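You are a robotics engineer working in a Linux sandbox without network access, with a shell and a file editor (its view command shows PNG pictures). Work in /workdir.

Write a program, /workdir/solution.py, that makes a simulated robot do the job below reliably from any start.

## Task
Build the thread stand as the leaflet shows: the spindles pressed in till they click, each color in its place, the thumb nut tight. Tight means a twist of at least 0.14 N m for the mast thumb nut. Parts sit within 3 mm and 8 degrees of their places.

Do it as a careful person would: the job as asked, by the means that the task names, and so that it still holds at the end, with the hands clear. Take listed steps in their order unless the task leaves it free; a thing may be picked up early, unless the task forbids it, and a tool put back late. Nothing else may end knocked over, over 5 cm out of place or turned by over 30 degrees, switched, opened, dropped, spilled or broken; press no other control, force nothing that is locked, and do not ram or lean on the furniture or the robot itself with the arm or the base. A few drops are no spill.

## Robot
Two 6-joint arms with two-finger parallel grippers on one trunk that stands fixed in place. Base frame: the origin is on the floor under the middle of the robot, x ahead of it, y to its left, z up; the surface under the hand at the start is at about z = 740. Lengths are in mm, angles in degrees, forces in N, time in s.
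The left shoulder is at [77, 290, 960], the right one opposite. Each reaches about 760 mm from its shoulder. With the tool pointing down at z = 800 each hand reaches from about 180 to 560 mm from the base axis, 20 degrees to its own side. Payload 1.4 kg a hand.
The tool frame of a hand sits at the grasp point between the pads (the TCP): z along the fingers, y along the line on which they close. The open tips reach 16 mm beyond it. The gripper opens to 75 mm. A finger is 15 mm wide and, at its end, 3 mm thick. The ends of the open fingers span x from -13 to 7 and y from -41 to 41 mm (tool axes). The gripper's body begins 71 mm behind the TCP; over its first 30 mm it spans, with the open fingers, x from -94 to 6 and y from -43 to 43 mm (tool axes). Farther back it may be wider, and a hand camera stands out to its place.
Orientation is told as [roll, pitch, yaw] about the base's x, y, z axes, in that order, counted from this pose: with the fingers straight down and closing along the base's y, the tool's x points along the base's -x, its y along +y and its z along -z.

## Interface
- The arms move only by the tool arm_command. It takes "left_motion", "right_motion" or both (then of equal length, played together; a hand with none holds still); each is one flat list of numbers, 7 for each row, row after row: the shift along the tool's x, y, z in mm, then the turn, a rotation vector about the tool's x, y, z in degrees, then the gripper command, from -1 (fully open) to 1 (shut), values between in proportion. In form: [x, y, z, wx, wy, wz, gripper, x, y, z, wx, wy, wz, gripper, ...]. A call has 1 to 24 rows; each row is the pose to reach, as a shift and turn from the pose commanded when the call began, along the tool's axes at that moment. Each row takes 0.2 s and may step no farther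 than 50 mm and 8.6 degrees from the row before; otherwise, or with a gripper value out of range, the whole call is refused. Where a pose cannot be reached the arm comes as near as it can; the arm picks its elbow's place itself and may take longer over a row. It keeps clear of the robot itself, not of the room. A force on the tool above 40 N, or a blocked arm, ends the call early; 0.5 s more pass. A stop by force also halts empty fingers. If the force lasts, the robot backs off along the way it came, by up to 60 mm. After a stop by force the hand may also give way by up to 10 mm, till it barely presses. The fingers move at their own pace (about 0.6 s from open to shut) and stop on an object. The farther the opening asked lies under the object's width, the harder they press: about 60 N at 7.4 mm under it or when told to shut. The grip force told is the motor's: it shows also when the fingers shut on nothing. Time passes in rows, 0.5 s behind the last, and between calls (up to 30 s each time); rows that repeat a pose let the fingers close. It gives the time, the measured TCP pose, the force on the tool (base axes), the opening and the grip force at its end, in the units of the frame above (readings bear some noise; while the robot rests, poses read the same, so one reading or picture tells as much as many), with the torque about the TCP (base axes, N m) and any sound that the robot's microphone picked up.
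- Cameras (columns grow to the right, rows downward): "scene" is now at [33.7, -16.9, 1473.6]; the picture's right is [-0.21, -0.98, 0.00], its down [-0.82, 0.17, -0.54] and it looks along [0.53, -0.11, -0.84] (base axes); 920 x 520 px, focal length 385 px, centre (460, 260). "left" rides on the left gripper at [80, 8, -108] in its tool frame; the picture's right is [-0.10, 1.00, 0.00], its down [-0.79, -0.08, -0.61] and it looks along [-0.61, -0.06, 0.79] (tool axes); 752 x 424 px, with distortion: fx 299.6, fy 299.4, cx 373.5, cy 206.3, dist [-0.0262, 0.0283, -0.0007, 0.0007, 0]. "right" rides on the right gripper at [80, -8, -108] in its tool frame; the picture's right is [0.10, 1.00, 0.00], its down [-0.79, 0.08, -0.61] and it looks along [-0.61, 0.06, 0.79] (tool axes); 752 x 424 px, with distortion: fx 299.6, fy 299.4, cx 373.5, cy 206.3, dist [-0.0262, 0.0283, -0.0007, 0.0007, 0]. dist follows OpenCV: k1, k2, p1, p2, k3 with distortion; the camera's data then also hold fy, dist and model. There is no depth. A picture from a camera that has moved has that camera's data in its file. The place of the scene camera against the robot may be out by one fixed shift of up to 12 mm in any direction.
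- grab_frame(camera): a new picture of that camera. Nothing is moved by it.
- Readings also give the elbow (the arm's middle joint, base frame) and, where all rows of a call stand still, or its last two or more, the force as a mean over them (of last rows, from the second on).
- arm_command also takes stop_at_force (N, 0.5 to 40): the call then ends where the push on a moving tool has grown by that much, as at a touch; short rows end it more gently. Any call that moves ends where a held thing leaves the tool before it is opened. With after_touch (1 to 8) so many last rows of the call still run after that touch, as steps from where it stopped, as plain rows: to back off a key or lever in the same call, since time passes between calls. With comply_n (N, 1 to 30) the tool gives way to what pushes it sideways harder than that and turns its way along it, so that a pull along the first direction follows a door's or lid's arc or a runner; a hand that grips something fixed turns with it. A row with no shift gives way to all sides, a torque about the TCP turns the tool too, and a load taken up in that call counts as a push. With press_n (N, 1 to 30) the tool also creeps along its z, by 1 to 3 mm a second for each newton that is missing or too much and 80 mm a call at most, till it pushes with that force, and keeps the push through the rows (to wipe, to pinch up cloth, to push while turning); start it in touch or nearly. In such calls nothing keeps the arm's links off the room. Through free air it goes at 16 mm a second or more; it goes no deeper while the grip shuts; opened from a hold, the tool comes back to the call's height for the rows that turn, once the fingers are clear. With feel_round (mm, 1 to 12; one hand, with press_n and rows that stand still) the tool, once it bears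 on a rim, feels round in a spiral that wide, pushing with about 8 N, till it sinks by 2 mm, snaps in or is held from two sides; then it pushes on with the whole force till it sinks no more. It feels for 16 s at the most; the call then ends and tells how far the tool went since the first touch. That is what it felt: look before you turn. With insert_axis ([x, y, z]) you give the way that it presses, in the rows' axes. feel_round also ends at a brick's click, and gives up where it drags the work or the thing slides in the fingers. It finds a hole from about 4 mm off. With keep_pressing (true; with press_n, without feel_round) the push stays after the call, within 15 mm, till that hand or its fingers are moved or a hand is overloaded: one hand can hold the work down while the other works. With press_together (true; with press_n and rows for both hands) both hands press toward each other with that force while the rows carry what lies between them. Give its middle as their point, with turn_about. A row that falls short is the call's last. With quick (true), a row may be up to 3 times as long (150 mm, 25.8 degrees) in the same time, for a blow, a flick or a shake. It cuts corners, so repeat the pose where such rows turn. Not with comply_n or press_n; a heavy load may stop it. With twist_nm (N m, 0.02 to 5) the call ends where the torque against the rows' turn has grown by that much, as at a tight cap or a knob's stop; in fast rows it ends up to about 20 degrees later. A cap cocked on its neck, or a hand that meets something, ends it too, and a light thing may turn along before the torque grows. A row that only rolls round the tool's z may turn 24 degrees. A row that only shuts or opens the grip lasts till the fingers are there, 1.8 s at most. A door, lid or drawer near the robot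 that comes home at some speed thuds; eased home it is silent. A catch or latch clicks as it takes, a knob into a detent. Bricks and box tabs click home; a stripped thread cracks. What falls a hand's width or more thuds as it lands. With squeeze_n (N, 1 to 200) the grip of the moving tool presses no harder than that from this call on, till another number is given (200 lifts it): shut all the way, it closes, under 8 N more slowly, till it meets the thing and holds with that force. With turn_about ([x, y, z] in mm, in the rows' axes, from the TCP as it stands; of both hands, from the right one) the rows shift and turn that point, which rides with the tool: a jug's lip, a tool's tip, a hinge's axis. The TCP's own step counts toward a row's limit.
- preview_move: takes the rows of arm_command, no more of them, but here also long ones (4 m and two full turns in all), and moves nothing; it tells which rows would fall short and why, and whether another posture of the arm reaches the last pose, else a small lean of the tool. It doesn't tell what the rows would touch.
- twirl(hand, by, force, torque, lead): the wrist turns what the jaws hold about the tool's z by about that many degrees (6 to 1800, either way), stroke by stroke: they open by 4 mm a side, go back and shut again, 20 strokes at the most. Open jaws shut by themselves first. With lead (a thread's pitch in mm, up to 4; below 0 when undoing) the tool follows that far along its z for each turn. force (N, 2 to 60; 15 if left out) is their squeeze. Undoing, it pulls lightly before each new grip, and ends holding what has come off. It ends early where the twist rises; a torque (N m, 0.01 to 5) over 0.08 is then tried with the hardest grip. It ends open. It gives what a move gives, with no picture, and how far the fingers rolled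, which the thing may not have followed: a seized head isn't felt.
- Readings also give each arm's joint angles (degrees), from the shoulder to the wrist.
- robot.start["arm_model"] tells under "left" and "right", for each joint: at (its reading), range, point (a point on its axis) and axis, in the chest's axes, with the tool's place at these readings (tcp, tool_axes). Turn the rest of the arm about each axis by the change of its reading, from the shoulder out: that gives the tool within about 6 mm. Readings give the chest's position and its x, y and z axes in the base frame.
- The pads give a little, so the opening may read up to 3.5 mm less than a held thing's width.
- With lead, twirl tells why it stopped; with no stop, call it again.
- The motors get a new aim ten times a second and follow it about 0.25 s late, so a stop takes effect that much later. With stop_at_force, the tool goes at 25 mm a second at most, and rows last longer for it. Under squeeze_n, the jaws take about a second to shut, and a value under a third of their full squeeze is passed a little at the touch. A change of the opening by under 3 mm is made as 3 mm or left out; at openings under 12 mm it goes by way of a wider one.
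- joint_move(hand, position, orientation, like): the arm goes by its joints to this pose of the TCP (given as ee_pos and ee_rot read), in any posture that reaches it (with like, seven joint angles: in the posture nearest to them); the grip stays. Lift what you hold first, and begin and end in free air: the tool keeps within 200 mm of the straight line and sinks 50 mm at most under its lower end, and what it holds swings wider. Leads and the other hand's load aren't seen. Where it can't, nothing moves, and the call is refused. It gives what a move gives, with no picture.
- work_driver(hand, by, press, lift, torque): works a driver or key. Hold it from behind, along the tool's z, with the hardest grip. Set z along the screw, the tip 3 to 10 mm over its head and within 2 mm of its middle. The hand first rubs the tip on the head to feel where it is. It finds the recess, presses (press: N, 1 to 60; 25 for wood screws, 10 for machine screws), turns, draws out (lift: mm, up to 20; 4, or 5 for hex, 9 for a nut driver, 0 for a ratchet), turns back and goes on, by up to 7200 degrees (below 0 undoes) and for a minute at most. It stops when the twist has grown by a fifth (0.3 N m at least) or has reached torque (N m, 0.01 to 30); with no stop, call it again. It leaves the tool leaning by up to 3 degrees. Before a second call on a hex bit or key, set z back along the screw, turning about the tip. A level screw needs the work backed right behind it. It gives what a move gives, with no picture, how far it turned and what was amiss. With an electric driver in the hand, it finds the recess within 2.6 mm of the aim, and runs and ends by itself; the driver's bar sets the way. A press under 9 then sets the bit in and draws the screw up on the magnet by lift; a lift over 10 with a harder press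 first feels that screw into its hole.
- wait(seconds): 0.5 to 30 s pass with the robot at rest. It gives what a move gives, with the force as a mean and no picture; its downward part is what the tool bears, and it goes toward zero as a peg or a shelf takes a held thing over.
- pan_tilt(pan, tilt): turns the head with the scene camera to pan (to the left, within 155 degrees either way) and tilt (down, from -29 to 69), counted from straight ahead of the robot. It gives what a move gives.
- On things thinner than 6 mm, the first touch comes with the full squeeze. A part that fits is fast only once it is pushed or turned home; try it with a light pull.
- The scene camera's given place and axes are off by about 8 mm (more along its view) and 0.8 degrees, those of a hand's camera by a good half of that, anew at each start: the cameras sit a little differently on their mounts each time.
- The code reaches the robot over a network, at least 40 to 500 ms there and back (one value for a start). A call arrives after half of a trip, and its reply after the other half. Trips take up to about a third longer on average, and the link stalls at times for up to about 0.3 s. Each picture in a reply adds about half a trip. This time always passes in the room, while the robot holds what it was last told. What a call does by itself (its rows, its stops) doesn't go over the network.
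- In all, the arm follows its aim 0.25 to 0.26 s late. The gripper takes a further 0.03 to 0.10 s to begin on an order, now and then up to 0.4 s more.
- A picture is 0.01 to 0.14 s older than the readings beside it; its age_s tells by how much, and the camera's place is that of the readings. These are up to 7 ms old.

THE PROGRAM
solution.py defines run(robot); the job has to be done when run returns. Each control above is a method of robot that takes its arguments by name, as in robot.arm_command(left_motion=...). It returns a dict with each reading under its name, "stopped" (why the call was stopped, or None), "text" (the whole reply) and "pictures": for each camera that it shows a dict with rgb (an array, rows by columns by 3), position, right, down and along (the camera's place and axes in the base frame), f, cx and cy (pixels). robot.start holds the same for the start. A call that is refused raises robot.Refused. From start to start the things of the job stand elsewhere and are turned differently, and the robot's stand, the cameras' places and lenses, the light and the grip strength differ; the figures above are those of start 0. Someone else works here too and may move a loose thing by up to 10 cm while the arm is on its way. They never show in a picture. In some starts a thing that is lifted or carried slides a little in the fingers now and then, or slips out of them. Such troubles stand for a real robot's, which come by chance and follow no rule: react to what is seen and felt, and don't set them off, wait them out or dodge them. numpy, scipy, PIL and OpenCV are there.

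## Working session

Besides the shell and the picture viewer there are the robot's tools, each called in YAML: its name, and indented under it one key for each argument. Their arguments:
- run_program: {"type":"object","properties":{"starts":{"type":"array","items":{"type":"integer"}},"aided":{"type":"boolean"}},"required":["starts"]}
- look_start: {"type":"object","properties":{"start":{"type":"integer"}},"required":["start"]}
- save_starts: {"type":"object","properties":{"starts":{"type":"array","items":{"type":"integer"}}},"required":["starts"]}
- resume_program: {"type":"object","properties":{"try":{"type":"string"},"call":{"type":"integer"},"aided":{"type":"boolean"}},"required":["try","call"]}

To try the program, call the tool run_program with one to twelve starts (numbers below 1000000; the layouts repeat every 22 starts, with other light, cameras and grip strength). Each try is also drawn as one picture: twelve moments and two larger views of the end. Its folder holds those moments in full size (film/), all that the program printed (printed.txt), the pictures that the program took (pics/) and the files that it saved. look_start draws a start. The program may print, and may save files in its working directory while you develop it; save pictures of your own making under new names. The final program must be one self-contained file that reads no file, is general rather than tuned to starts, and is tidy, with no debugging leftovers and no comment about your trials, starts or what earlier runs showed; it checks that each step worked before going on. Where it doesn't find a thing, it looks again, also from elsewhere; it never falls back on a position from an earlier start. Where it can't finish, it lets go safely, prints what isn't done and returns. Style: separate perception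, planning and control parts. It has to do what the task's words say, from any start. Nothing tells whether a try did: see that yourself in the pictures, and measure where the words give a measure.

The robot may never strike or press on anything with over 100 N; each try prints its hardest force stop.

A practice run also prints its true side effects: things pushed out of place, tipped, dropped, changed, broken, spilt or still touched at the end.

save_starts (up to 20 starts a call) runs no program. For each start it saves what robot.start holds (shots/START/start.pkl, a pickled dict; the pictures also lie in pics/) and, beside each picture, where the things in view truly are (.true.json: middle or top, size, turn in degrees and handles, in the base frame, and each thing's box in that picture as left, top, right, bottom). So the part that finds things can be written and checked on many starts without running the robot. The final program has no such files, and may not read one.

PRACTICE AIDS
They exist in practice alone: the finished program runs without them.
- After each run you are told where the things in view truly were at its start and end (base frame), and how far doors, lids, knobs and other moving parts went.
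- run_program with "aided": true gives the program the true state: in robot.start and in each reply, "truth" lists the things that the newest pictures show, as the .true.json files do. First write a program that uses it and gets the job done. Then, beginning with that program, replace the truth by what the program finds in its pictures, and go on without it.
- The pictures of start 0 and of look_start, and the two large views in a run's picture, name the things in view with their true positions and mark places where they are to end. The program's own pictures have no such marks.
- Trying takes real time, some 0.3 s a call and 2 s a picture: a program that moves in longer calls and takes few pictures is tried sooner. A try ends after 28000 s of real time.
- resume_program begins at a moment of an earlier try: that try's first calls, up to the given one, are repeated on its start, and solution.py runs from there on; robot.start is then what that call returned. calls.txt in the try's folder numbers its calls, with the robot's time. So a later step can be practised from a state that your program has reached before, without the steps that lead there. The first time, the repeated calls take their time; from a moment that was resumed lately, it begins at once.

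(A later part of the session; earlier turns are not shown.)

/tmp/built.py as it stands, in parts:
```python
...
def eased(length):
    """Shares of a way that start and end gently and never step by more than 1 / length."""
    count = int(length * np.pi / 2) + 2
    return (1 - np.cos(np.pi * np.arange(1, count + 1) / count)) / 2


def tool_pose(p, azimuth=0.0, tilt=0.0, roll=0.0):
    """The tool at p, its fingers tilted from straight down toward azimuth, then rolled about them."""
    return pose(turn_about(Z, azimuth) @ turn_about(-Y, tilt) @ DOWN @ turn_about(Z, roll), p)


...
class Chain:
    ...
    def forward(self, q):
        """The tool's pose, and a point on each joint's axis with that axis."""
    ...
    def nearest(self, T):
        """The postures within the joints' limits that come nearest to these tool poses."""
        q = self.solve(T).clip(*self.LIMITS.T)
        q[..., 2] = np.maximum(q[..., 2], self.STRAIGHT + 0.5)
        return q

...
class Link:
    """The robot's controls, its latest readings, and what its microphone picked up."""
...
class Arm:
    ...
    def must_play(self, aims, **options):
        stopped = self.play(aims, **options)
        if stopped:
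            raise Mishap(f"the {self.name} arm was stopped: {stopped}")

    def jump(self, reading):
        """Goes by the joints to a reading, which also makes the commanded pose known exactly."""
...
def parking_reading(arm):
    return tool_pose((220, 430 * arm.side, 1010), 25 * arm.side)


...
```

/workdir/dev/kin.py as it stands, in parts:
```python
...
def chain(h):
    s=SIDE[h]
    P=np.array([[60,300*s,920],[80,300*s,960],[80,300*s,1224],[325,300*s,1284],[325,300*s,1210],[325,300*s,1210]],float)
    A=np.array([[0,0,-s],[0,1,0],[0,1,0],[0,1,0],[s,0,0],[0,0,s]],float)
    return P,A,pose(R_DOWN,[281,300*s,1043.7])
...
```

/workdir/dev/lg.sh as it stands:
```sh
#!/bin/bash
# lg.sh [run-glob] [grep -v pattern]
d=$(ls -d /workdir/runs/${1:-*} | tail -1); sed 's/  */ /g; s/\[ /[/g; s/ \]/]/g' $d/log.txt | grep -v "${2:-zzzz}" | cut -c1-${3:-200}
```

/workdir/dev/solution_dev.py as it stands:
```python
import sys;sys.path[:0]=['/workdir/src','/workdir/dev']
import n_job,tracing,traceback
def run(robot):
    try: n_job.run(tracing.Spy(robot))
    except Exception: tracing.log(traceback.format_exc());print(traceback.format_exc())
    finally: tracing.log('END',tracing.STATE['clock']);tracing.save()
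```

```bash
cd /workdir; dev/lg.sh "024_start8" "look\|fit \|recognise" 190 | sed -n 1,175p
```

```text
#4 board 0.7052884191588917
#4 leaflet ('red', 'yellow', 'blue') 0.931720970634977 0.4341403962449113 287.0 372.0
#5 base 0.7730953390682785 [0.14 -0.06 0. 0. 0. 0.]
#49 STEP ready clock 93.6 real 112 cpu 23
#49 PLAN bobbin [150. -85. 6.] left final=True cost 1.3 az-50 tilt40 lean0 hold az0 tilt40 lean0 to [39. -80. 22.]
#64 closed bobbin w 19.0 g 18.2 off [-0.8 -0.2 -1.2 0.2 0.1 0.1]
#72 line_up bobbin miss [-1.7 -1.3 -5.4 -1. -0.7 0.] True
#76 line_up bobbin miss [0.1 -0.2 -1.9 -0.4 0.1 0.] True
#77 bear off[-1.32 -0.06 13.58 0.5 -0.03 0.] push[-0.6 0.2 -1.3] F[-1.3 1.3 0.4] w19.0
#78 slid off[-0.77 0.24 -0.12 0.46 -0.09 0.08] push[-0.3 0. -1.2] F[-0.8 0.2 0.7] w19.0
#83 seated bobbin [0.36 -0.34 0.48 -1.01 -2.21 -0.01] 0.708560737177257 0.7086445290847269 [0.32 -0.29 0.43 -0.69 -1.85 -0.01]
#83 STEP bobbin clock 144.3 real 196 cpu 26
#83 PLAN mast [134. 184. 14.] left final=True cost 3.1 az60 tilt23 lean12 hold az0 tilt70 lean0 to [39. 1. 10.]
#95 closed mast w 11.2 g 52.0 off [0.7 0.6 0.4 0. -0.2 -0.]
#104 line_up mast miss [3.7 -4.8 -2.1 -1.3 -1.4 0.2] False
#112 line_up mast miss [-0.5 0. -1.1 0.4 0. -0.2] True
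#113 bear off[-0.2 0.09 27.34 0.1 -0.27 0.22] push[0.2 -0.1 -2.1] F[-0.5 1.2 1.6] w11.2
#114 slid off[0.11 -0.09 -0.77 0.13 0.03 0.16] push[-1.7 0.3 -0.5] F[1.5 -0.5 0.4] w11.2
#119 seated mast [0.12 0.48 -1.37 -0.03 0.03 0.01] 0.7427573143579387 0.7431543840179642 [0.05 0.43 -0.98 -0.05 0.08 0.01]
#119 STEP mast clock 210.2 real 299 cpu 29
#119 PLAN spindle [-31. 252. 47.] left final=True cost 0.0 az0 tilt35 lean0 hold az0 tilt35 lean0 to [-25. 75. 18.]
#131 closed spindle w 7.0 g 51.8 off [-0.3 0.1 0.5 -0. 0.1 -0.1]
#140 line_up spindle miss [-1.4 -0.5 -11.9 0.4 1.3 -0.] True
#146 line_up spindle miss [-0.9 -0.8 0.1 -0.6 -1.2 -0.] True
#150 bear off[-1.42 0.37 13.91 -0.05 0.16 -0.05] push[0.2 -0.3 -2.4] F[-0.2 0.5 3.6] w7.0
#151 bear off[-0.37 0.64 12.56 -0.04 0.17 0.] push[-0.4 -0.2 -1.4] F[-2.3 0.5 1.7] w7.0
#152 bear off[-0.41 0.07 12.22 0.2 0.41 0.15] push[-0.4 -0.1 -1.3] F[0.9 0.5 -0.5] w7.0
#153 bear off[-0.46 0.26 13.02 0.17 0.32 0.13] push[0.2 -0.4 -2.2] F[0.4 -0.4 0.] w7.0
#154 bear off[1.35 -0.87 13.56 -0. 0.07 0.08] push[0.1 -0.2 -2.2] F[-1.3 0. 3.] w7.0
#155 bear off[-1.55 0.17 13.87 -0.01 0.27 0.12] push[0.7 -0.3 -3.] F[-0.7 0. 3.5] w7.0
#156 bear off[1.22 -1.42 13.66 0.03 0.16 -0.01] push[0. -0. -2.1] F[0.2 -0.2 2.] w7.0
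#157 bear off[-0.63 -0.01 13.1 -0.11 0.21 -0.2] push[0.2 -0. -2.1] F[-0.3 0.4 0.6] w7.0
#158 bear off[-0.29 0.88 12.92 -0.08 0.09 -0.07] push[0. -0.3 -2.] F[0.7 0.2 2.5] w7.0
#159 bear off[0.06 -0.02 12.56 -0.12 0.43 0.13] push[0.2 -0.1 -2.1] F[-0.4 0.1 2.9] w7.0
#160 bear off[-0.45 -0.1 12.91 -0.11 0.21 -0.08] push[-0. -0. -1.8] F[1.9 0.3 2.6] w7.0
#161 bear off[-0.26 0.02 12.62 0.1 0.56 -0.01] push[0.5 -0.2 -2.5] F[1.2 -1.5 0.6] w7.0
#162 bear off[-0.36 1.01 13.09 -0.04 0.18 -0.07] push[0.4 -0.3 -2.5] F[1.5 -0.8 1.2] w7.0
#163 bear off[2.28 0.11 13.86 0.13 0.22 0.07] push[0.1 -0.5 -2.4] F[-0.1 -0.4 2.5] w7.0
#164 bear off[-0.35 0.81 12.87 0.13 0.22 0.09] push[0.1 -0.2 -2.] F[0.8 0.1 1.1] w7.0
#169 line_up spindle miss [2.7 -1.6 4.2 -0.4 -1. -0.] True
#177 line_up spindle miss [-1.1 -0.4 -1.4 -0.1 0.2 -0.] True
#180 bear off[-0.84 -0.08 13.2 -0. 0.16 0.07] push[-0. -0.1 -2.1] F[1.7 0.5 1.2] w7.0
#181 bear off[0.08 0.71 12.67 0.07 0.14 0.13] push[-0.3 -0.3 -1.7] F[-0.3 0.1 1.6] w7.0
#182 bear off[-0.33 0.66 11.49 0.2 0.31 0.13] push[-0.7 -0.2 -1.] F[1. -0.7 -0.5] w7.0
#183 ! arm_command heard: snap
#183 pressed off[-0.61 1.08 -0.06 0.42 0.65 -0.11] push[-5.4 1.8 6.9] F[1.5 -1.5 -3.7] w7.0 None
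#188 seated spindle [-0.03 -0.17 0.17 -0.02 0.3 0.01] 0.6584118273956545 0.6546308810914327 [0.01 -0.12 0.11 0.05 0.25 0.03]
#188 STEP spindle clock 329.7 real 519 cpu 34
#188 PLAN spindle [-31. 210. 47.] left final=True cost 0.3 az0 tilt40 lean0 hold az0 tilt40 lean0 to [-26. -0. 18.]
#201 closed spindle w 7.0 g 52.2 off [-0.5 0. 0.6 -0.1 0.1 0.2]
#210 line_up spindle miss [-1.1 -2.2 -9.8 0.3 0.5 -0.] True
#214 line_up spindle miss [0.3 -0.1 -1. -0.1 -0.1 -0.] True
#215 bear off[-0.45 0.08 10.46 0.15 -0.04 0.17] push[-0.5 0.2 -1.4] F[-0.8 0.9 1.2] w7.0
#216 ! arm_command heard: snap
#216 pressed off[-0.75 0.84 0.06 0.36 0.53 -0.05] push[-5. 2.5 5.2] F[2. -1.9 -1.4] w7.0 None
#221 seated spindle [0.11 0.07 0.1 0.19 0.08 -0.] 0.5766847493909857 0.5698256119250853 [0.12 0.03 0.16 -0.02 -0.18 -0.02]
#221 STEP spindle clock 388.2 real 614 cpu 38
#221 PLAN spindle [-31. 168. 47.] left final=True cost 0.3 az-10 tilt35 lean0 hold az0 tilt35 lean0 to [-27. -74. 18.]
#233 closed spindle w 7.0 g 51.8 off [0.5 0.1 1. -0. 0. 0.]
#242 line_up spindle miss [-0.2 -2. -12.6 -0.7 -0.6 0.] True
#248 line_up spindle miss [0.5 0.1 0.4 0.2 0.1 0.] True
#249 bear off[-0.63 0.64 8.21 -0. 0.07 0.31] push[-0.7 0.3 -1.2] F[0.3 -0.7 0.6] w7.0
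#250 ! arm_command heard: snap
#250 pressed off[-0.31 0.86 -0.11 0.05 0.19 0.12] push[-2.4 1.9 1.7] F[1.2 -2. -1.9] w6.7 None
#255 seated spindle [-0.21 0.03 -4.11 0.11 0.16 0.] 0.5983245956163041 0.6489777775622104 [0.02 -0.05 0.08 -0.15 -0.27 0.]
#255 STEP spindle clock 448.7 real 718 cpu 42
#255 PLAN cone holder [114. 336. 14.] left final=True cost 0.6 az10 tilt25 lean0 hold az0 tilt25 lean0 to [-28. 76. 22.]
#269 closed cone holder w 21.6 g 17.8 off [1.2 0.7 -0.9 0.1 -0.1 0.]
#277 line_up cone holder miss [-1.2 -0.7 -12.2 -0.2 -0. 0.] True
#282 line_up cone holder miss [0.4 0.5 -0.4 0. -0.2 0.] True
#283 bear off[-1.54 0.12 63.45 0.14 0.44 0.01] push[-0.7 0.2 -0.5] F[-0.4 -0.2 0.1] w21.6
#284 slid off[-0.82 0.27 0.7 0.22 0.58 0.02] push[-0. -0.1 -1.8] F[-0.7 -0.5 1.3] w21.6
#289 seated cone holder [-0.15 0.05 0.44 -0. -0.58 0.] 0.6521383194427607 0.6512331999477644 [-0.06 -0.01 0.36 -0.1 -0.71 0.]
#289 STEP cone holder clock 513.1 real 807 cpu 46
#289 PLAN cone holder [70. 232. 14.] left final=True cost 0.8 az0 tilt40 lean0 hold az0 tilt40 lean0 to [-27. 1. 22.]
#304 closed cone holder w 21.3 g 18.7 off [-0.1 -0.1 -1. -0. -0.2 0.]
#312 line_up cone holder miss [-1.5 0.5 -12.3 -0.4 -0.2 0.] True
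#318 line_up cone holder miss [0.1 0. 0.2 -0.3 0.2 -0.] True
#319 bear off[-1.26 0.55 65.48 0.32 0.08 -0.25] push[-0.8 0.5 -1.1] F[0.6 -1.1 0.] w21.3
#320 slid off[-0.38 0.14 0.11 0.34 0.32 -0.16] push[-0.5 0.4 -0.8] F[-2.2 1.2 4.6] w21.3
#325 seated cone holder [0.19 0.19 0.6 0.1 -0.26 0.01] 0.7352980298757903 0.7346208614651856 [0.17 0.17 0.61 -0.02 -0.2 0.01]
#325 STEP cone holder clock 572.1 real 891 cpu 50
#325 PLAN cone holder [62. 150. 14.] left final=True cost 0.9 az-10 tilt30 lean-0 hold az0 tilt30 lean0 to [-27. -74. 22.]
#336 closed cone holder w 20.4 g 18.1 off [1. 0.4 1.1 0. -0.1 0.]
#345 line_up cone holder miss [-1.3 -1.1 -13.7 -0.1 -0.2 0.] True
#351 line_up cone holder miss [0.5 1.2 -0.2 -0.1 0.2 -0.] True
#356 bear off[-1.46 0.24 67.3 -0.03 0.45 -0.25] push[-0.2 0.4 -1.7] F[0. -0.3 -0.6] w20.4
#357 slid off[-0.99 0.58 0.63 -0.06 0.6 -0.34] push[0.1 -0. -1.7] F[-0.6 0.6 1.4] w20.4
#362 seated cone holder [-0.19 -0.1 0.43 -0.3 -0.49 0.01] 0.7179497717625897 0.7142278800651751 [-0.16 -0.13 0.4 -0.35 -0.48 0.]
#362 STEP cone holder clock 635.3 real 983 cpu 54
#362 PLAN red cone [-10. -323. 31.] right final=True cost 1.2 az10 tilt40 lean-0 hold az0 tilt40 lean0 to [-28. 76. 26.]
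#374 closed red cone w 37.2 g 24.5 off [0.5 0.2 0.7 -0. -0. -0.]
#381 line_up red cone miss [1.3 6.1 -10.9 0.8 -0.2 0.] True
#386 line_up red cone miss [0.3 0.6 0.7 0.2 -0.4 0.] True
#393 bear off[-5.56 -7.79 57.17 -1.74 1.19 -0.06] push[0.1 0.1 -0.6] F[-1.3 -1. -0.7] w37.2
#394 slid off[-1.13 -3.6 4.55 -0.61 0.33 -0.08] push[-0.6 -0.7 -1.5] F[2.4 3.1 0.6] w37.2
#395 rub off[-2. -3.53 1.23 0.26 -0.25 0.18] push[-2.1 -3. -0.1] F[4. 3.9 -0.5] w37.0
#400 seated red cone [-0.99 -1.25 0.93 0.18 0.07 0.01] 0.7056354141618 0.7018284620674228 [-0.82 -1. 0.87 0.45 -0.1 0.05]
#400 STEP red cone clock 703.9 real 1093 cpu 59
#400 PLAN yellow cone [144. -333. 31.] right final=True cost 1.2 az10 tilt40 lean-0 hold az0 tilt40 lean0 to [-27. 0. 26.]
#412 closed yellow cone w 38.4 g 23.7 off [-0.4 -0.1 -1.3 0.2 0.1 -0.2]
#421 line_up yellow cone miss [-2.4 2.9 -9.2 -0.6 0.6 -0.] True
#426 line_up yellow cone miss [0.2 -0.1 -0.2 0.3 -0.2 -0.] True
#427 bear off[-6.31 -5.79 52.49 -2.07 1.97 -0.21] push[0.1 0.2 -0.8] F[0.3 0.3 0.3] w37.2
#428 slid off[-2.64 -3.4 3.6 -1.5 1.36 -0.45] push[-0.5 -0.2 -1.7] F[1.2 0.4 -0.6] w37.2
#429 rub off[-3.62 -2.77 0.07 -0.58 0.77 -0.51] push[-2.4 -2.4 0.3] F[0.1 0.4 0.5] w37.0
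#434 seated yellow cone [-1.32 -0.7 0.34 0.16 -0.58 -0.02] 0.6468363767503594 0.6373772292132782 [-1.01 -0.44 0.29 0.4 -0.89 -0.05]
#434 STEP yellow cone clock 772.2 real 1208 cpu 64
#434 PLAN blue cone [-7. -395. 20.] right final=True cost 0.4 az-0 tilt35 lean-0 hold az0 tilt35 lean0 to [-27. -75. 26.]
#448 closed blue cone w 37.2 g 22.7 off [-0.9 -0.4 -0.5 0. -0.1 -0.1]
#449 ! arm_command stopped in row 10 (right hand): the held thing left the tool; the commanded pose is now the measured one
#450 MISHAP the right arm was stopped: stopped in row 10 (right hand): the held thing left the tool; the commanded pose is now the measured one @ must_play < nudge < correct < shift < take <
#451 base 0.7369993685964552 [-1.83 0.02 0. -0. 0. 0.26]
#452 ! arm_command stopped in row 6 (right hand): the held thing left the tool; the commanded pose is now the measured one
#453 MISHAP the blue cone slipped out of the right hand @ check_hold < play < must_play < follow < travel < carry_over < line_up < put_in < install
#454 base 0.7365678267806197 [-1.86 0.02 0. 0. 0. 0.29]
#458 PLAN blue cone [4. -390. 20.] right final=True cost 0.4 az-0 tilt35 lean-0 hold az0 tilt35 lean0 to [-27. -75. 26.]
#467 closed blue cone w 37.5 g 21.9 off [0.9 -0.2 0.6 0. -0.1 -0.]
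#474 line_up blue cone miss [-0. 0.4 -7.6 0.1 -0.5 0.] True
#478 line_up blue cone miss [-0.3 0.2 -2. 0.2 -0.1 0.] True
#483 bear off[-7.04 -5.2 58.72 -1.14 1.34 -0.18] push[0.4 0.3 -1.1] F[0.4 0.1 -0.4] w37.5
#484 slid off[-2.33 -2.08 3.73 -0.37 0.23 -0.06] push[-0.4 -0.2 -1.8] F[1.5 0.2 -1.1] w37.5
#485 rub off[-1.39 -3. 1.65 -0.16 -0.55 0.03] push[-2.5 -2.1 0.5] F[2.8 1.8 -0.4] w37.5
#486 rub off[-1.52 -2.3 0.12 0.85 -1.93 0.21] push[-4.1 -4.2 0.9] F[2.4 2.1 1.7] w37.2
#491 seated blue cone [-1.02 -0.86 0.29 0.26 -0.42 -0.] 0.694511004632209 0.6904262496202076 [-0.91 -0.65 0.23 0.43 -0.52 -0.]
#491 STEP blue cone clock 875.7 real 1368 cpu 74
#491 PLAN guide bar [122. -200. 12.] left final=True cost 4.4 az-30 tilt53 lean-20 hold az-30 tilt53 lean-20 to [36. 1. 201.]
#506 closed guide bar w 3.1 g 51.8 off [0.4 -0.2 0.6 0.1 -0.1 0.2]
#516 line_up guide bar miss [0.3 3.5 -9.3 0.2 -1.1 2.4] True
#521 line_up guide bar miss [0. -0.4 1. 0. 0.4 -0.3] True
#522 bear off[-5.91 4.81 7.68 1.07 1.21 0.7] push[-0.2 0.2 -0.4] F[-1.7 0.5 -0.9] w3.1
#523 slid off[-3.33 1.52 6.69 0.48 -0.03 0.4] push[-0.2 0.4 -2.] F[-0.5 1. 2.2] w3.1
#524 rub off[-6.65 2.03 5.97 0.39 -0.21 -0.12] push[-1.6 1.4 -1.6] F[0.5 -0.1 1.8] w3.1
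#525 rub off[-8.15 3.93 5.21 0.64 -1.11 -0.49] push[-5.1 3.1 -0.9] F[1.7 -0.5 3.4] w3.1
#526 rub off[-13.54 5.78 4.93 0.45 -2.56 -1.36] push[-10.3 6.6 0.3] F[2.9 -2.3 4.2] w3.1
#526 MISHAP the guide bar sticks on its way in @ put_in < install
#529 base 0.7260833259035874 [-2.54 -0.23 0. 0. 0. 0.35]
#534 line_up guide bar miss [2.8 -2. -6.4 -2. -6.3 0.2] True
#542 line_up guide bar miss [-1.3 -0.1 -1.5 0.4 7.2 -0.2] True
#550 line_up guide bar miss [0. 0.7 1.5 0.1 -0.1 0.5] True
#554 bear off[-6.01 5.09 8.52 1.39 2.15 0.31] push[-0.1 0.1 -0.5] F[2.5 -1.9 0.8] w3.1
#555 slid off[-2.69 2.31 6.97 0.85 0.82 0.18] push[-0.4 0.6 -2.] F[-0.3 -0.2 2.1] w3.1
#556 rub off[-6.03 2.62 6.18 0.65 0.6 -0.6] push[-1.6 1.3 -1.6] F[1.3 0.3 1.5] w3.1
#557 rub off[-8.51 3.9 5.39 0.65 -0.24 -1.4] push[-4.3 2.9 -1.4] F[3.2 -1.8 2.7] w3.1
#558 rub off[-13.15 6.41 4.61 0.67 -1.79 -2.16] push[-9.3 6.4 -0.2] F[5.3 -3.1 3.9] w3.1
#558 MISHAP the guide bar sticks on its way in @ put_in < install
#561 base 0.7223123448231629 [-3.01 0.05 0. 0. 0. 0.57]
#561 MISHAP the guide bar can't be put down @ put_aside < recover
#563 base 0.7227984529726312 [-2.96 0.05 0. 0. 0. 0.52]
#567 line_up guide bar miss [1.2 -0.2 -8.7 -2. -7. 0.] True
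#572 line_up guide bar miss [0.3 -0.3 -0.9 0.2 0.1 -0.3] True
#573 bear off[-6.48 3.48 7.74 1.12 1.76 0.29] push[-0.3 0.5 -0.5] F[0.5 0.6 0.3] w3.1
#574 slid off[-3.75 0.85 6.39 0.53 0.57 0.] push[-0.7 0.6 -1.7] F[0. 0.4 3.2] w3.1
#575 rub off[-7.26 3.18 0.65 0.98 0.82 -0.39] push[-3.4 2. -0.] F[2. -0.9 0.8] w3.1
#580 seated guide bar [-0.04 0.17 -0.62 -0. -0. -0.02] 0.7676836603346643 0.7615057147867308 [-0.02 0.12 -0.6 -0.01 -0.02 -0.03]
#580 STEP guide bar clock 1051.2 real 1746 cpu 85
#580 PLAN thumb nut [-60. -244. 8.] right final=True cost 0.8 az30 tilt45 lean0 hold az0 tilt45 lean0 to [36. 0. 215.]
#593 closed thumb nut w 26.9 g 22.3 off [0. 0.2 -0.7 -0.1 -0.1 0.2]
#600 line_up thumb nut miss [-2.5 3.7 -12. 3.6 -2.5 0.] True
#604 line_up thumb nut miss [-0.9 -2.2 0.1 -2.3 1.9 0.] True
#609 line_up thumb nut miss [0.1 0.7 -1.6 0.5 0.4 -0.] True
#611 bear off[-2.4 -3.14 0.67 -1.77 0.93 -0.23] push[-0. -0. -1.4] F[1.4 1.6 3.5] w26.9
#612 slid off[-2.77 -2.27 0.43 -1.82 0.87 -0.2] push[-0. -0.2 -1.5] F[2.2 1.3 2.6] w26.9
#617 seated thumb nut [0.24 -0.03 0.59 -0.27 -0.12 -0.] 0.6262976717369174 0.6198366293506581 [0.2 -0.01 0.58 -0.11 0.04 -0.01]
#617 STEP thumb nut clock 1111.2 real 1836 cpu 89
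#622 gap 6.25 skew 0.2 bar[4.5 1. 204.] y-89.0 t0 nut[35.5 1. 222.] y7.0 t0 base[-3.5 1. 20.] y-90.0 t0
#624 gap 6.36 skew -0.0 bar[4.5 1. 204.] y-89.0 t0 nut[35.5 1. 222.] y7.0 t0 base[-3.5 1. 20.] y-90.0 t0
#626 gap 6.41 skew 0.1 bar[4.5 1. 204.] y-89.0 t0 nut[35.5 1. 222.] y7.0 t0 base[-3.5 1. 20.] y-90.0 t0
#628 stroke 20 False turned -111 dz -0.8 M [-0.03 -0.01 0.01] w 26.3
#631 stroke 20 False turned -111 dz -1.1 M [0.06 -0.02 0.03] w 26.9
#634 stroke 20 False turned -111 dz 0.4 M [-0.01 -0.02 0.01] w 26.9
#637 stroke 20 False turned -111 dz 0.2 M [-0.03 0. 0.04] w 26.6
#639 gap 5.04 skew -2.2 bar[5.5 2. 204.] y-92.0 t0 nut[35.5 1. 220.] y-74.0 t0 base[-3.5 1. 20.] y-90.0 t0
#643 stroke 20 False turned -111 dz -1.9 M [0.01 0.03 0.04] w 26.9
#646 stroke 20 False turned -111 dz -0.2 M [-0.03 0.03 0.04] w 26.9
```

```bash
cd /workdir; cat > solution.py <<'E'
import sys;sys.path[:0]=['/workdir/src','/workdir/dev']
from n_job import *
import tracing
np.set_printoptions(precision=2,suppress=True,linewidth=200)
def run(robot):
    link=Link(robot);L,R=Arm(link,'left'),Arm(link,'right')
    for a in (L,R): a.jump(parking_reading(a))
    for a,T in ((L,tool_pose((480,60,900),-30,40)),(R,tool_pose((520,-30,990),30,55))):
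        a.jump(T);q0=a.chain.nearest(a.aim);tr=[]
        for s,n in ((1,6),(-1,6),(1,3),(-1,3),(1,12),(-1,12)):
            qa=a.chain.nearest(a.aim);qb=q0+s*1.5*np.array([1,-1,1,1,1,1])
            a.must_play(a.chain.forward(qa+np.outer(eased(n/1.6),qb-qa))[0]);tr.append(qb-a.posture)
        tr=np.array(tr);print(a.name,'half',(tr[0::2]-tr[1::2])/2,'mean',tr.mean(0),sep='\n')
        # small steps
        out=[]
        for k in range(7):
            qa=a.chain.nearest(a.aim);qb=qa+0.2*np.array([1,-1,1,1,1,1]);p=a.posture
            a.must_play(a.chain.forward(qa+np.outer(eased(1),qb-qa))[0]);out.append(a.posture-p)
        print(np.array(out))
        a.jump(parking_reading(a))
E
```

```text
(no output)
```

run_program:
  starts: [8,2]

```text
start 8: the program ran to its end; ended at 52 s after 32 calls; force stops 0; side effects: none; picture: runs/025_start8/film.png
truly, at the start (base frame, mm): cone holder middle [524.0, 312.0, 765.0], turned 128.0 degrees; red thread cone middle [444.0, -243.0, 780.0], turned -19.0 degrees; cone holder middle [516.0, 230.0, 765.0], turned -84.0 degrees; yellow thread cone middle [598.0, -253.0, 780.0], turned 37.0 degrees; cone holder middle [567.0, 416.0, 765.0], turned -47.0 degrees; blue thread cone middle [447.0, -315.0, 769.0], turned 99.0 degrees; square mast middle [588.0, 265.0, 765.0], turned 46.0 degrees; guide bar middle [577.0, -120.0, 763.0], turned -90.0 degrees; wound bobbin middle [603.0, -5.0, 757.0], turned -20.0 degrees; spindle middle [423.0, 332.0, 797.0], turned -90.0 degrees; spindle middle [423.0, 290.0, 797.0], turned -90.0 degrees; spindle middle [423.0, 248.0, 797.0], turned -90.0 degrees; mast thumb nut middle [394.0, -164.0, 758.0], turned -23.0 degrees; thread stand base middle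 [455.0, 80.0, 771.0], turned -90.0 degrees; thread stand parts board middle [508.0, 80.0, 753.0], turned -90.0 degrees
truly, at the end (base frame, mm): cone holder middle [524.0, 312.0, 765.0], turned 128.0 degrees; red thread cone middle [444.0, -243.0, 780.0], turned -19.0 degrees; cone holder middle [516.0, 230.0, 765.0], turned -84.0 degrees; yellow thread cone middle [598.0, -253.0, 780.0], turned 37.0 degrees; cone holder middle [567.0, 416.0, 765.0], turned -47.0 degrees; blue thread cone middle [447.0, -315.0, 769.0], turned 99.0 degrees; square mast middle [588.0, 265.0, 765.0], turned 46.0 degrees; guide bar middle [577.0, -120.0, 763.0], turned -90.0 degrees; wound bobbin middle [603.0, -5.0, 757.0], turned -20.0 degrees; spindle middle [423.0, 332.0, 797.0], turned -90.0 degrees; spindle middle [423.0, 290.0, 797.0], turned -90.0 degrees; spindle middle [423.0, 248.0, 797.0], turned -90.0 degrees; mast thumb nut middle [394.0, -164.0, 758.0], turned -23.0 degrees
left
half
[[ 0.07 -0.07 -0.4   0.46  0.08  0.18]
 [ 0.11 -0.34  0.01  0.43  0.28  0.17]
 [ 0.1  -0.34  0.03  0.32  0.14  0.12]]
mean
[-0.05  0.07 -0.23  0.07 -0.03 -0.03]
[[ 0.05 -0.01 -0.    0.02  0.03  0.04]
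 [ 0.06  0.02  0.23 -0.05 -0.02 -0.03]
 [ 0.37 -0.02  0.26  0.04  0.55  0.05]
 [ 0.29 -0.12  0.2   0.01  0.45  0.52]
 [ 0.   -0.24  0.33  0.61 -0.09 -0.01]
 [ 0.21 -0.01  0.02  0.1  -0.06  0.16]
 [ 0.31 -0.47  0.27  0.39  0.45  0.54]]
right
half
[[ 0.2  -0.4   0.1   0.34  0.4   0.25]
 [ 0.21 -0.26  0.1   0.36  0.25  0.12]
 [ 0.11 -0.26  0.09  0.06  0.12  0.22]]
mean
[-0.04  0.02 -0.   -0.11 -0.03 -0.1 ]
[[ 0.08 -0.01 -0.05  0.06 -0.02 -0.01]
 [ 0.13 -0.01  0.29 -0.08  0.03  0.01]
 [ 0.14 -0.16  0.46 -0.1   0.14  0.02]
 [ 0.25 -0.09 -0.08  0.47  0.36  0.31]
 [ 0.21 -0.07  0.38 -0.11  0.27  0.11]
 [ 0.22 -0.36  0.33  0.12  0.1   0.07]
 [ 0.09 -0.02 -0.02  0.54  0.25  0.45]]

start 2: the program ran to its end; ended at 60 s after 32 calls; force stops 0; side effects: none; picture: runs/025_start2/film.png
truly, at the start (base frame, mm): cone holder middle [472.0, 355.0, 765.0], turned -104.0 degrees; red thread cone middle [484.0, -203.0, 780.0], turned 100.0 degrees; yellow thread cone middle [483.0, -283.0, 780.0], turned 136.0 degrees; cone holder middle [702.0, 136.0, 754.0], turned -140.0 degrees; blue thread cone middle [351.0, 112.0, 769.0], turned 130.0 degrees; square mast middle [588.0, 215.0, 765.0], turned 44.0 degrees; guide bar middle [577.0, -170.0, 763.0], turned -90.0 degrees; wound bobbin middle [333.0, -46.0, 746.0], turned 22.0 degrees; spindle middle [423.0, 282.0, 797.0], turned -90.0 degrees; spindle middle [423.0, 240.0, 797.0], turned -90.0 degrees; spindle middle [423.0, 198.0, 797.0], turned -90.0 degrees; mast thumb nut middle [397.0, -180.0, 758.0], turned 94.0 degrees; thread stand base middle [455.0, 30.0, 771.0], turned -90.0 degrees; thread stand parts board middle [508.0, 30.0, 753.0], turned -90.0 degrees; yellow t-shirt middle [610.0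, -456.0, 768.0], its own corners (two of the hem, then the upper outer ends) [[547.0, -438.0, 742.0], [575.0, -525.0, 742.0], [606.0, -552.0, 741.0], [566.0, -374.0, 741.0]], the middle of its top edge [709.0, -477.0, 742.0], 20% lying open
truly, at the end (base frame, mm): cone holder middle [472.0, 355.0, 765.0], turned -104.0 degrees; red thread cone middle [484.0, -203.0, 780.0], turned 100.0 degrees; cone holder middle [564.0, 401.0, 762.0], turned 12.0 degrees; yellow thread cone middle [483.0, -283.0, 780.0], turned 136.0 degrees; cone holder middle [702.0, 136.0, 754.0], turned -140.0 degrees; blue thread cone middle [351.0, 112.0, 769.0], turned 130.0 degrees; square mast middle [588.0, 215.0, 765.0], turned 44.0 degrees; guide bar middle [577.0, -170.0, 763.0], turned -90.0 degrees; wound bobbin middle [333.0, -46.0, 746.0], turned 22.0 degrees; spindle middle [423.0, 282.0, 797.0], turned -90.0 degrees; spindle middle [423.0, 240.0, 797.0], turned -90.0 degrees; spindle middle [423.0, 198.0, 797.0], turned -90.0 degrees; mast thumb nut middle [397.0, -180.0, 758.0], turned 94.0 degrees; canning lid middle [530.0, 730.0, 951.0], turned -10.0 degrees; jar sealer middle [315.0, 830.0, 970.0], turned 0.0 degrees; new plum jam jar middle [530.0, 730.0, 896.0], turned -10.0 degrees
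left
half
[[-0.01 -0.26 -0.01  0.07 -0.01  0.01]
 [ 0.16 -0.21 -0.01  0.23  0.33  0.25]
 [ 0.09 -0.27  0.11  0.01  0.2   0.08]]
mean
[-0.02 -0.02 -0.01 -0.   -0.03  0.03]
[[ 0.18  0.02  0.01  0.06  0.12  0.13]
 [-0.03  0.12  0.21  0.17 -0.   -0.03]
 [ 0.31 -0.18  0.24  0.03  0.3   0.46]
 [ 0.14 -0.25  0.17  0.28  0.03  0.03]
 [ 0.17 -0.19  0.32  0.07  0.11  0.12]
 [ 0.22  0.01  0.    0.39  0.24  0.4 ]
 [ 0.21 -0.08  0.08  0.4   0.14  0.16]]
right
half
[[ 0.19 -0.29  0.    0.44  0.34  0.22]
 [ 0.13 -0.12 -0.12  0.39  0.16 -0.  ]
 [ 0.04 -0.43  0.16  0.06 -0.1   0.05]]
mean
[ 0.06  0.04 -0.09  0.01  0.15  0.1 ]
[[ 0.12 -0.07  0.53 -0.26  0.11  0.06]
 [-0.    0.08 -0.14  0.56  0.37  0.43]
 [ 0.32 -0.05 -0.04  0.09  0.21  0.01]
 [ 0.28 -0.2   0.58 -0.08  0.12  0.21]
 [ 0.16  0.08  0.05  0.17 -0.05  0.03]
 [ 0.15 -0.09 -0.06  0.45  0.45  0.31]
 [ 0.29 -0.37  0.35  0.02  0.34  0.17]]
```

```bash
cd /workdir; cp dev/solution_dev.py solution.py; dev/lg.sh "024_start2" "recognise" 170 | awk '/PLAN mast/{f=1} f' | sed -n 1,75p
```

```text
#81 PLAN mast [134. 184. 14.] left final=True cost 3.9 az60 tilt23 lean12 hold az0 tilt70 lean0 to [39. 0. 10.]
#87 look 24 l sup 0.69/151 0.76/84 ign 1 tw [-1.2 0.8 -3. 0. 0.4 0.1]
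#87 fit mast [24] 0.58/144 [0.5 1.5 -0. 0. -0. -0.] err[0.5 1. -0.] tilt 90.0/90 base [0. 0.1 0.]
#89 look 25 l sup 0.75/87 0.75/68 ign 1 tw [0.2 0. 0.1 -0.1 -0. -0.]
#89 fit mast [25] 0.58/117 [0.4 0. -0. 0. -0.1 0.2] err[0.8 1. -0.] tilt 90.0/90 base [0.1 0.1 0.]
#93 closed mast w 11.4 g 56.0 off [-0.4 1.5 -0.7 0.5 0.2 0.1]
#95 look 26 l sup 0.75/102 0.76/53 ign 1 tw [-0.3 0.3 -1.1 0.1 0.1 0.]
#95 fit mast [26] 0.67/52 [-0.3 -0. 0.3 0.9 -0.6 0.2] err[1.3 1.5 -2.] tilt 91.2/90 base [0.1 0.1 0.1]
#98 lookout r cost 3.3 az 81 tilt 45 [22. -119. 182.] legs 1
#101 look 27 l sup 0.07/9 ign 3 tw [-2.1 -0.3 -4.5 0.7 0.5 -0.2]
#102 look 28 r sup 0.62/269 0.79/252 ign 1 tw [-0.1 -0.6 0.8 -0.1 -0.1 -0.]
#102 fit mast [27, 28] 0.58/52 0.57/147 [-0.4 -0.3 0.2 -0.1 0. -1.1] err[0.9 2.7 0.3] tilt 1.0/0 base [0.1 0.1 0.]
#102 line_up mast miss [2. -4.3 -2.3 -1. 0.1 2.1] False
#104 lookout r cost 5.8 az 51 tilt 75 [-67. -135. 104.] legs 2
#107 look 29 l sup ign 3 tw [0. 0. 0. 0. 0. 0.]
#108 look 30 r sup 0.67/178 0.71/307 0.45/92 ign 0 tw [-1.2 -1. -1.8 -0.3 0.5 0.1]
#108 fit mast [29, 30] 0.58/52 0.67/159 [0.4 -0.4 0. 0. -0. -0.2] err[2.2 3. 1.] tilt 0.5/1 base [0.1 0.2 0.]
#108 line_up mast miss [-1.6 0.1 -2. 0.5 0.2 -1.] True
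#115 bear off[-0.41 -1.59 29.86 -0.1 0.12 -0.03] push[0.5 0.1 -1.7] F[-0.5 -0.1 1.9] w11.4
#116 bear off[-0.38 -0.68 29.36 -0.26 0.19 -0.45] push[0.5 0. -1.7] F[0. -0.8 2.] w11.4
#117 bear off[-0.37 -0.52 29.34 -0.04 0.16 -0.39] push[0.6 0.2 -1.7] F[-1.3 0.5 2.4] w11.4
#118 bear off[-0.87 0.72 28.83 -0. 0.4 -0.31] push[0.9 -0.1 -1.9] F[-0.3 0.2 2.5] w11.4
#119 bear off[2.31 0.17 29.85 -0.19 0.12 -0.3] push[0.1 0. -1.6] F[0.3 0.5 0.2] w11.4
#120 bear off[-0.71 1.44 28.74 0.05 0.31 -0.18] push[0.3 0. -1.6] F[-0.1 0.4 3.2] w11.4
#121 bear off[1.01 -0.82 29.68 -0.14 0.01 -0.04] push[0.2 0. -1.6] F[-0.5 0.9 1.8] w11.4
#122 bear off[-0.34 0.33 29.03 -0.01 0.2 -0.26] push[0.4 0.1 -1.7] F[-0.4 0.1 2.] w11.4
#123 bear off[-0.25 0.37 29.01 0.01 0.18 -0.16] push[0.1 0. -1.6] F[-0.7 0.8 1.] w11.4
#124 bear off[0.63 0.12 29.36 -0.06 0.26 -0.17] push[0.6 -0. -1.8] F[0.2 -0.1 3.3] w11.4
#125 bear off[-1.5 0.32 28.92 0.04 0.21 -0.16] push[0.7 -0. -1.8] F[1.7 -0.8 2.6] w11.4
#126 bear off[1.71 -1.45 30.04 -0.07 0.22 -0.18] push[0.2 0.1 -1.6] F[-0.5 -0.4 2.8] w11.4
#127 bear off[-1.97 1.37 28.39 0.02 0.42 -0.17] push[0.7 0. -1.7] F[-0.1 0.2 3.7] w11.4
#128 bear off[1.69 -1. 29.84 0.01 0.13 -0.21] push[0. 0.1 -1.5] F[-0.3 1.1 2.6] w11.4
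#129 bear off[0.29 0.61 28.99 0.17 0.12 -0.53] push[-0.1 0.3 -1.5] F[1. -1.4 0.8] w11.4
#130 lookout r cost 3.3 az 81 tilt 45 [22. -119. 182.] legs 2
#133 look 31 l sup 0.40/15 ign 3 tw [-0.2 0.1 -0.8 0.2 0.2 -0.1]
#134 look 32 r sup 0.60/270 0.74/237 ign 1 tw [0.4 0.1 0.3 -0. -0.1 -0.]
#134 fit mast [31, 32] 0.57/52 0.57/167 [-0.9 -0.1 -0.3 0.1 0.3 -1.1] err[0.7 2.6 0.3] tilt 1.5/1 base [0.3 0.1 0.]
#134 line_up mast miss [4.8 -3.1 7.7 -0.9 -1.2 1.8] False
#136 lookout r cost 5.6 az 51 tilt 75 [-67. -135. 104.] legs 2
#139 look 33 l sup ign 3 tw [0. 0. 0. 0. 0. 0.]
#140 look 34 r sup 0.68/174 0.67/296 0.47/92 ign 0 tw [0.1 -0.2 0.2 -0. 0. 0.]
#140 fit mast [33, 34] 0.56/52 0.64/160 [0.4 -0.3 0.6 0.2 0.3 -0.6] err[1.9 3.2 1.4] tilt 0.1/0 base [0.3 0.2 0.]
#140 line_up mast miss [-1.8 -0.1 -0.4 -0.1 0.1 -0.3] True
#147 bear off[-1.03 -1.08 30.48 -0.17 0.05 -0.44] push[-0.1 0.1 -1.5] F[-0.1 -0.2 2.7] w11.4
#148 bear off[-0.39 -1.31 30.47 -0.3 0.05 -0.67] push[-0.3 0.2 -1.4] F[-0.5 0. 2.5] w11.4
#149 bear off[-1.42 0.07 29.98 -0.11 0.32 -0.7] push[0.5 0. -1.7] F[-0.3 -0.1 1.4] w11.4
#150 bear off[0.64 -0.33 30.6 -0.27 0.06 -0.69] push[0.1 0.1 -1.6] F[-1.1 -0.3 2.8] w11.4
#151 bear off[1.36 -0.3 31.04 -0.41 0.13 -0.46] push[-0.2 0.1 -1.5] F[-0.1 1. 0.7] w11.4
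#152 bear off[-1.04 2.43 29.54 -0.05 0.36 -0.61] push[-0. -0.1 -1.6] F[-0.9 -1.2 1.8] w11.4
#153 bear off[0.94 -1.38 30.46 -0.37 0.13 -0.62] push[-0.3 0.1 -1.4] F[0.5 -1.8 2.2] w11.4
#154 bear off[0.01 -0.26 29.81 -0.45 0.09 -0.61] push[-0.1 0.2 -1.4] F[0.3 0.6 2.7] w11.4
#155 bear off[0. 0.45 29.61 -0.3 -0.03 -0.42] push[-0.5 0.2 -1.2] F[-0.1 -0.1 0.9] w11.4
#156 bear off[0.5 -0.48 30.54 -0.43 0.16 -0.41] push[0.3 0.2 -1.7] F[0.1 0.4 0.6] w11.4
#157 bear off[-1.3 1.95 29.48 0. 0.15 -0.68] push[-0. 0. -1.5] F[-0.2 0.7 1.6] w11.4
#158 bear off[2.99 -1.65 30.9 -0.35 -0.07 -0.56] push[-1.2 0.3 -1.] F[-1.6 -0.3 3.8] w11.4
#159 bear off[-2.19 1.63 29.28 -0.31 0.23 -0.5] push[-0.3 0.1 -1.4] F[-0.3 0.2 2.8] w11.4
#160 bear off[1.01 -0.79 30.59 -0.21 0.03 -0.54] push[-0.5 0.1 -1.3] F[-0.4 0.3 1.9] w11.4
#161 bear off[0.59 0.94 30.03 -0.18 0. -0.58] push[-0.9 0.3 -1.1] F[0.2 -1.1 2.2] w11.4
#162 MISHAP the mast doesn't go in @ put_in < install
#164 base 0.4022696535678833 [286.44 297.44 -11. 0. 0. -9.59]
#164 MISHAP the mast lies badly in the hand @ carry_over < line_up < put_in < install
#165 base 0.4199204214969174 [286.85 297.8 -11. 0. 0. -9.53]
#165 MISHAP the mast can't be put down @ put_aside < recover
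#166 base 0.42020132032210233 [287.02 297.92 -11. 0. 0. -9.38]
#166 MISHAP the mast lies badly in the hand @ carry_over < line_up < put_in < install
#167 base 0.42086343014385635 [287.04 297.78 -11. 0. 0. -9.36]
#167 MISHAP the mast can't be put down @ put_aside < recover
#168 base 0.4251321198213712 [286.98 297.87 -11. 0. 0. -9.43]
#168 MISHAP the mast lies badly in the hand @ carry_over < line_up < put_in < install
#169 base 0.4216372782339285 [286.92 297.71 -11. 0. 0. -9.41]
#169 MISHAP the mast can't be put down @ put_aside < recover
#171 END 380.3
```

```bash
cd /workdir; grep -l "feel_round" runs/*/solution.py runs/*/calls.txt 2>/dev/null | head; for d in $(grep -l "feel_round" runs/*/solution.py | xargs -n1 dirname | head -8); do echo == $d; grep -h -i "felt\|feel\|gave up\|sank\|drag" $d/printed.txt $d/log.txt 2>/dev/null | cut -c1-260 | head -6; done; head -5 runs/024_start8/calls.txt | cut -c1-200
```

```text
runs/009_start20/solution.py
== runs/009_start20
   #32 t47.1 arm_c l {'press_n': 25, 'feel_round': 4, 'insert_axis': [np.float64(0.4966882787395594), np.float64(0.0013023833260717846), np.float64(0.8679280255645658)]} p[429.6, 5.6, 820.7] F[-0.7, -1.2, -3.6] M[-0.15, -0.22, 0.04] w6.8 g50.4 the left tool we
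look 10 felt left sup 0.65 n 691 [-0.08 -0.61  1.42 -0.04 -0.04 -0.05] 1.3s
   #61 t93.0 arm_c l {'press_n': 25, 'feel_round': 4, 'insert_axis': [np.float64(0.4981372024024017), np.float64(0.003883796420758746), np.float64(0.8670895246213455)]} p[429.8, -68.9, 819.9] F[-1.9, 1.9, 9.4] M[0.11, 0.11, 0.01] w6.8 g51.1 the left tool went 
look 20 felt left sup 0.61 n 574 [ 0.42 -0.34  1.94 -0.22 -0.18  0.01] 1.1s
1 1.3 s joint_move
2 2.9 s joint_move
3 4.0 s pan_tilt
4 4.0 s grab_frame
5 4.8 s grab_frame
```

```bash
cd /workdir; grep -h -A3 "feel_round" runs/009_start20/printed.txt | cut -c1-520 | head -14
```

```text
(no output)
```

```bash
cd /workdir; ls runs/009_start20; grep -h -A2 "feel_round" runs/009_start20/log.txt | cut -c1-620 | head -14
```

```text
calls.txt
film
film.png
log.txt
pics
printed.txt
shots.pkl
solution.py
   #32 t47.1 arm_c l {'press_n': 25, 'feel_round': 4, 'insert_axis': [np.float64(0.4966882787395594), np.float64(0.0013023833260717846), np.float64(0.8679280255645658)]} p[429.6, 5.6, 820.7] F[-0.7, -1.2, -3.6] M[-0.15, -0.22, 0.04] w6.8 g50.4 the left tool went since the first touch: [0.5, 0.1, -13.7] heard: snap
at [-20.93  73.38  16.49]
look 10 felt left sup 0.65 n 691 [-0.08 -0.61  1.42 -0.04 -0.04 -0.05] 1.3s
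--
   #61 t93.0 arm_c l {'press_n': 25, 'feel_round': 4, 'insert_axis': [np.float64(0.4981372024024017), np.float64(0.003883796420758746), np.float64(0.8670895246213455)]} p[429.8, -68.9, 819.9] F[-1.9, 1.9, 9.4] M[0.11, 0.11, 0.01] w6.8 g51.1 the left tool went since the first touch: [0.1, -0.2, -0.3]
at [-23.    -1.65  16.83]
look 20 felt left sup 0.61 n 574 [ 0.42 -0.34  1.94 -0.22 -0.18  0.01] 1.1s
```

```bash
cd /workdir; grep -h "! arm_command" runs/02[0-4]*/log.txt | sed 's/^#[0-9]* *//; s/row [0-9]*/row N/; s/[0-9.]\+/N/g' | sort | uniq -c | sort -rn | head -20; dev/lg.sh "024_start8" "look\|fit \|recognise" 150 | tail -28
```

```text
     12 ! arm_command heard: snap
      2 ! arm_command stopped in row N (right hand): the held thing left the tool; the commanded pose is now the measured one
      2 ! arm_command stopped in row N (left hand): the torque grew by the amount asked; the commanded pose is now the measured one
      1 ! arm_command heard: thud stopped in row N (left hand): the held thing left the tool; the commanded pose is now the measured one
#672 gap 2.55 skew -2.9 bar[4.5 2. 204.] y-93.0 t0 nut[35.5 1. 218.] y122.0 t0 base[-3.5 1. 20.] y-90.0 t0
#675 stroke 20 False turned -111 dz -1.0 M [0.03 -0.03 0.02] w 26.6
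#678 stroke 20 False turned -111 dz 0.2 M [-0.04 -0.06 0.06] w 26.6
#682 stroke 20 False turned -111 dz -0.5 M [-0.05 -0.01 0.06] w 26.9
#684 gap 1.60 skew -2.7 bar[4.5 2. 204.] y-93.0 t0 nut[35.5 1. 217.] y151.0 t0 base[-3.5 1. 20.] y-90.0 t0
#687 stroke 20 False turned -111 dz -1.2 M [0.03 -0.05 0.04] w 26.9
#689 gap 1.31 skew -2.5 bar[4.5 2. 204.] y-93.0 t0 nut[35.5 1. 217.] y40.0 t0 base[-3.5 1. 20.] y-90.0 t0
#691 stroke 20 False turned -111 dz 0.3 M [-0.02 0.01 0.04] w 26.6
#693 gap 0.99 skew -3.3 bar[4.5 3. 204.] y-94.0 t0 nut[35.5 1. 216.] y-70.0 t0 base[-3.5 1. 20.] y-90.0 t0
#705 bar 0.6306865637704454
#708 gap 0.81 skew 0.2 bar[4.5 1. 204.] y-90.0 t0 nut[35.5 1. 216.] y-69.0 t0 base[-3.5 1. 20.] y-90.0 t0
#710 gap 0.92 skew 0.3 bar[4.5 1. 204.] y-90.0 t0 nut[35.5 1. 216.] y-69.0 t0 base[-3.5 1. 20.] y-90.0 t0
#711 STEP run down clock 1445.2 real 2587 cpu 92
#713 stroke 20 False turned -111 dz -0.9 M [0. -0.04 0.04] w 26.9
#715 gap 0.54 skew -0.8 bar[4.5 1. 204.] y-91.0 t0 nut[35.5 1. 216.] y-179.0 t0 base[-3.5 1. 20.] y-90.0 t0
#718 stroke 20 False turned -111 dz -1.4 M [-0.01 -0.04 0.07] w 26.9
#720 gap 0.29 skew -0.1 bar[4.5 1. 204.] y-91.0 t0 nut[35.5 1. 216.] y70.0 t0 base[-3.5 1. 20.] y-90.0 t0
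#722 stroke 20 False turned -111 dz -0.2 M [-0.02 -0.03 0.02] w 26.6
#724 gap 0.02 skew 0.4 bar[4.5 1. 204.] y-91.0 t0 nut[35.5 1. 216.] y-40.0 t0 base[-3.5 1. 20.] y-90.0 t0
#726 ! arm_command stopped in row 14 (left hand): the torque grew by the amount asked; the commanded pose is now the measured one
#727 stroke 20 True turned -53 dz -0.0 M [0.03 0.01 -0.01] w 26.9
#729 gap 0.03 skew 1.1 bar[4.5 1. 204.] y-90.0 t0 nut[35.5 1. 215.] y-91.0 t0 base[-3.5 1. 20.] y-90.0 t0
#730 stroke 32 False turned -24 dz -0.2 M [0.04 -0.03 0.25] w 26.3
#732 gap 0.01 skew -0.1 bar[4.5 1. 204.] y-91.0 t0 nut[35.5 1. 215.] y-103.0 t0 base[-3.5 1. 20.] y-90.0 t0
#733 ! arm_command stopped in row 8 (left hand): the torque grew by the amount asked; the commanded pose is now the measured one
#734 stroke 32 True turned -2 dz 1.3 M [0.05 -0.01 0.06] w 26.6
#736 gap 0.14 skew -0.7 bar[4.5 2. 204.] y-92.0 t0 nut[35.5 1. 215.] y-104.0 t0 base[-3.5 1. 20.] y-90.0 t0
#739 END 1534.3
```

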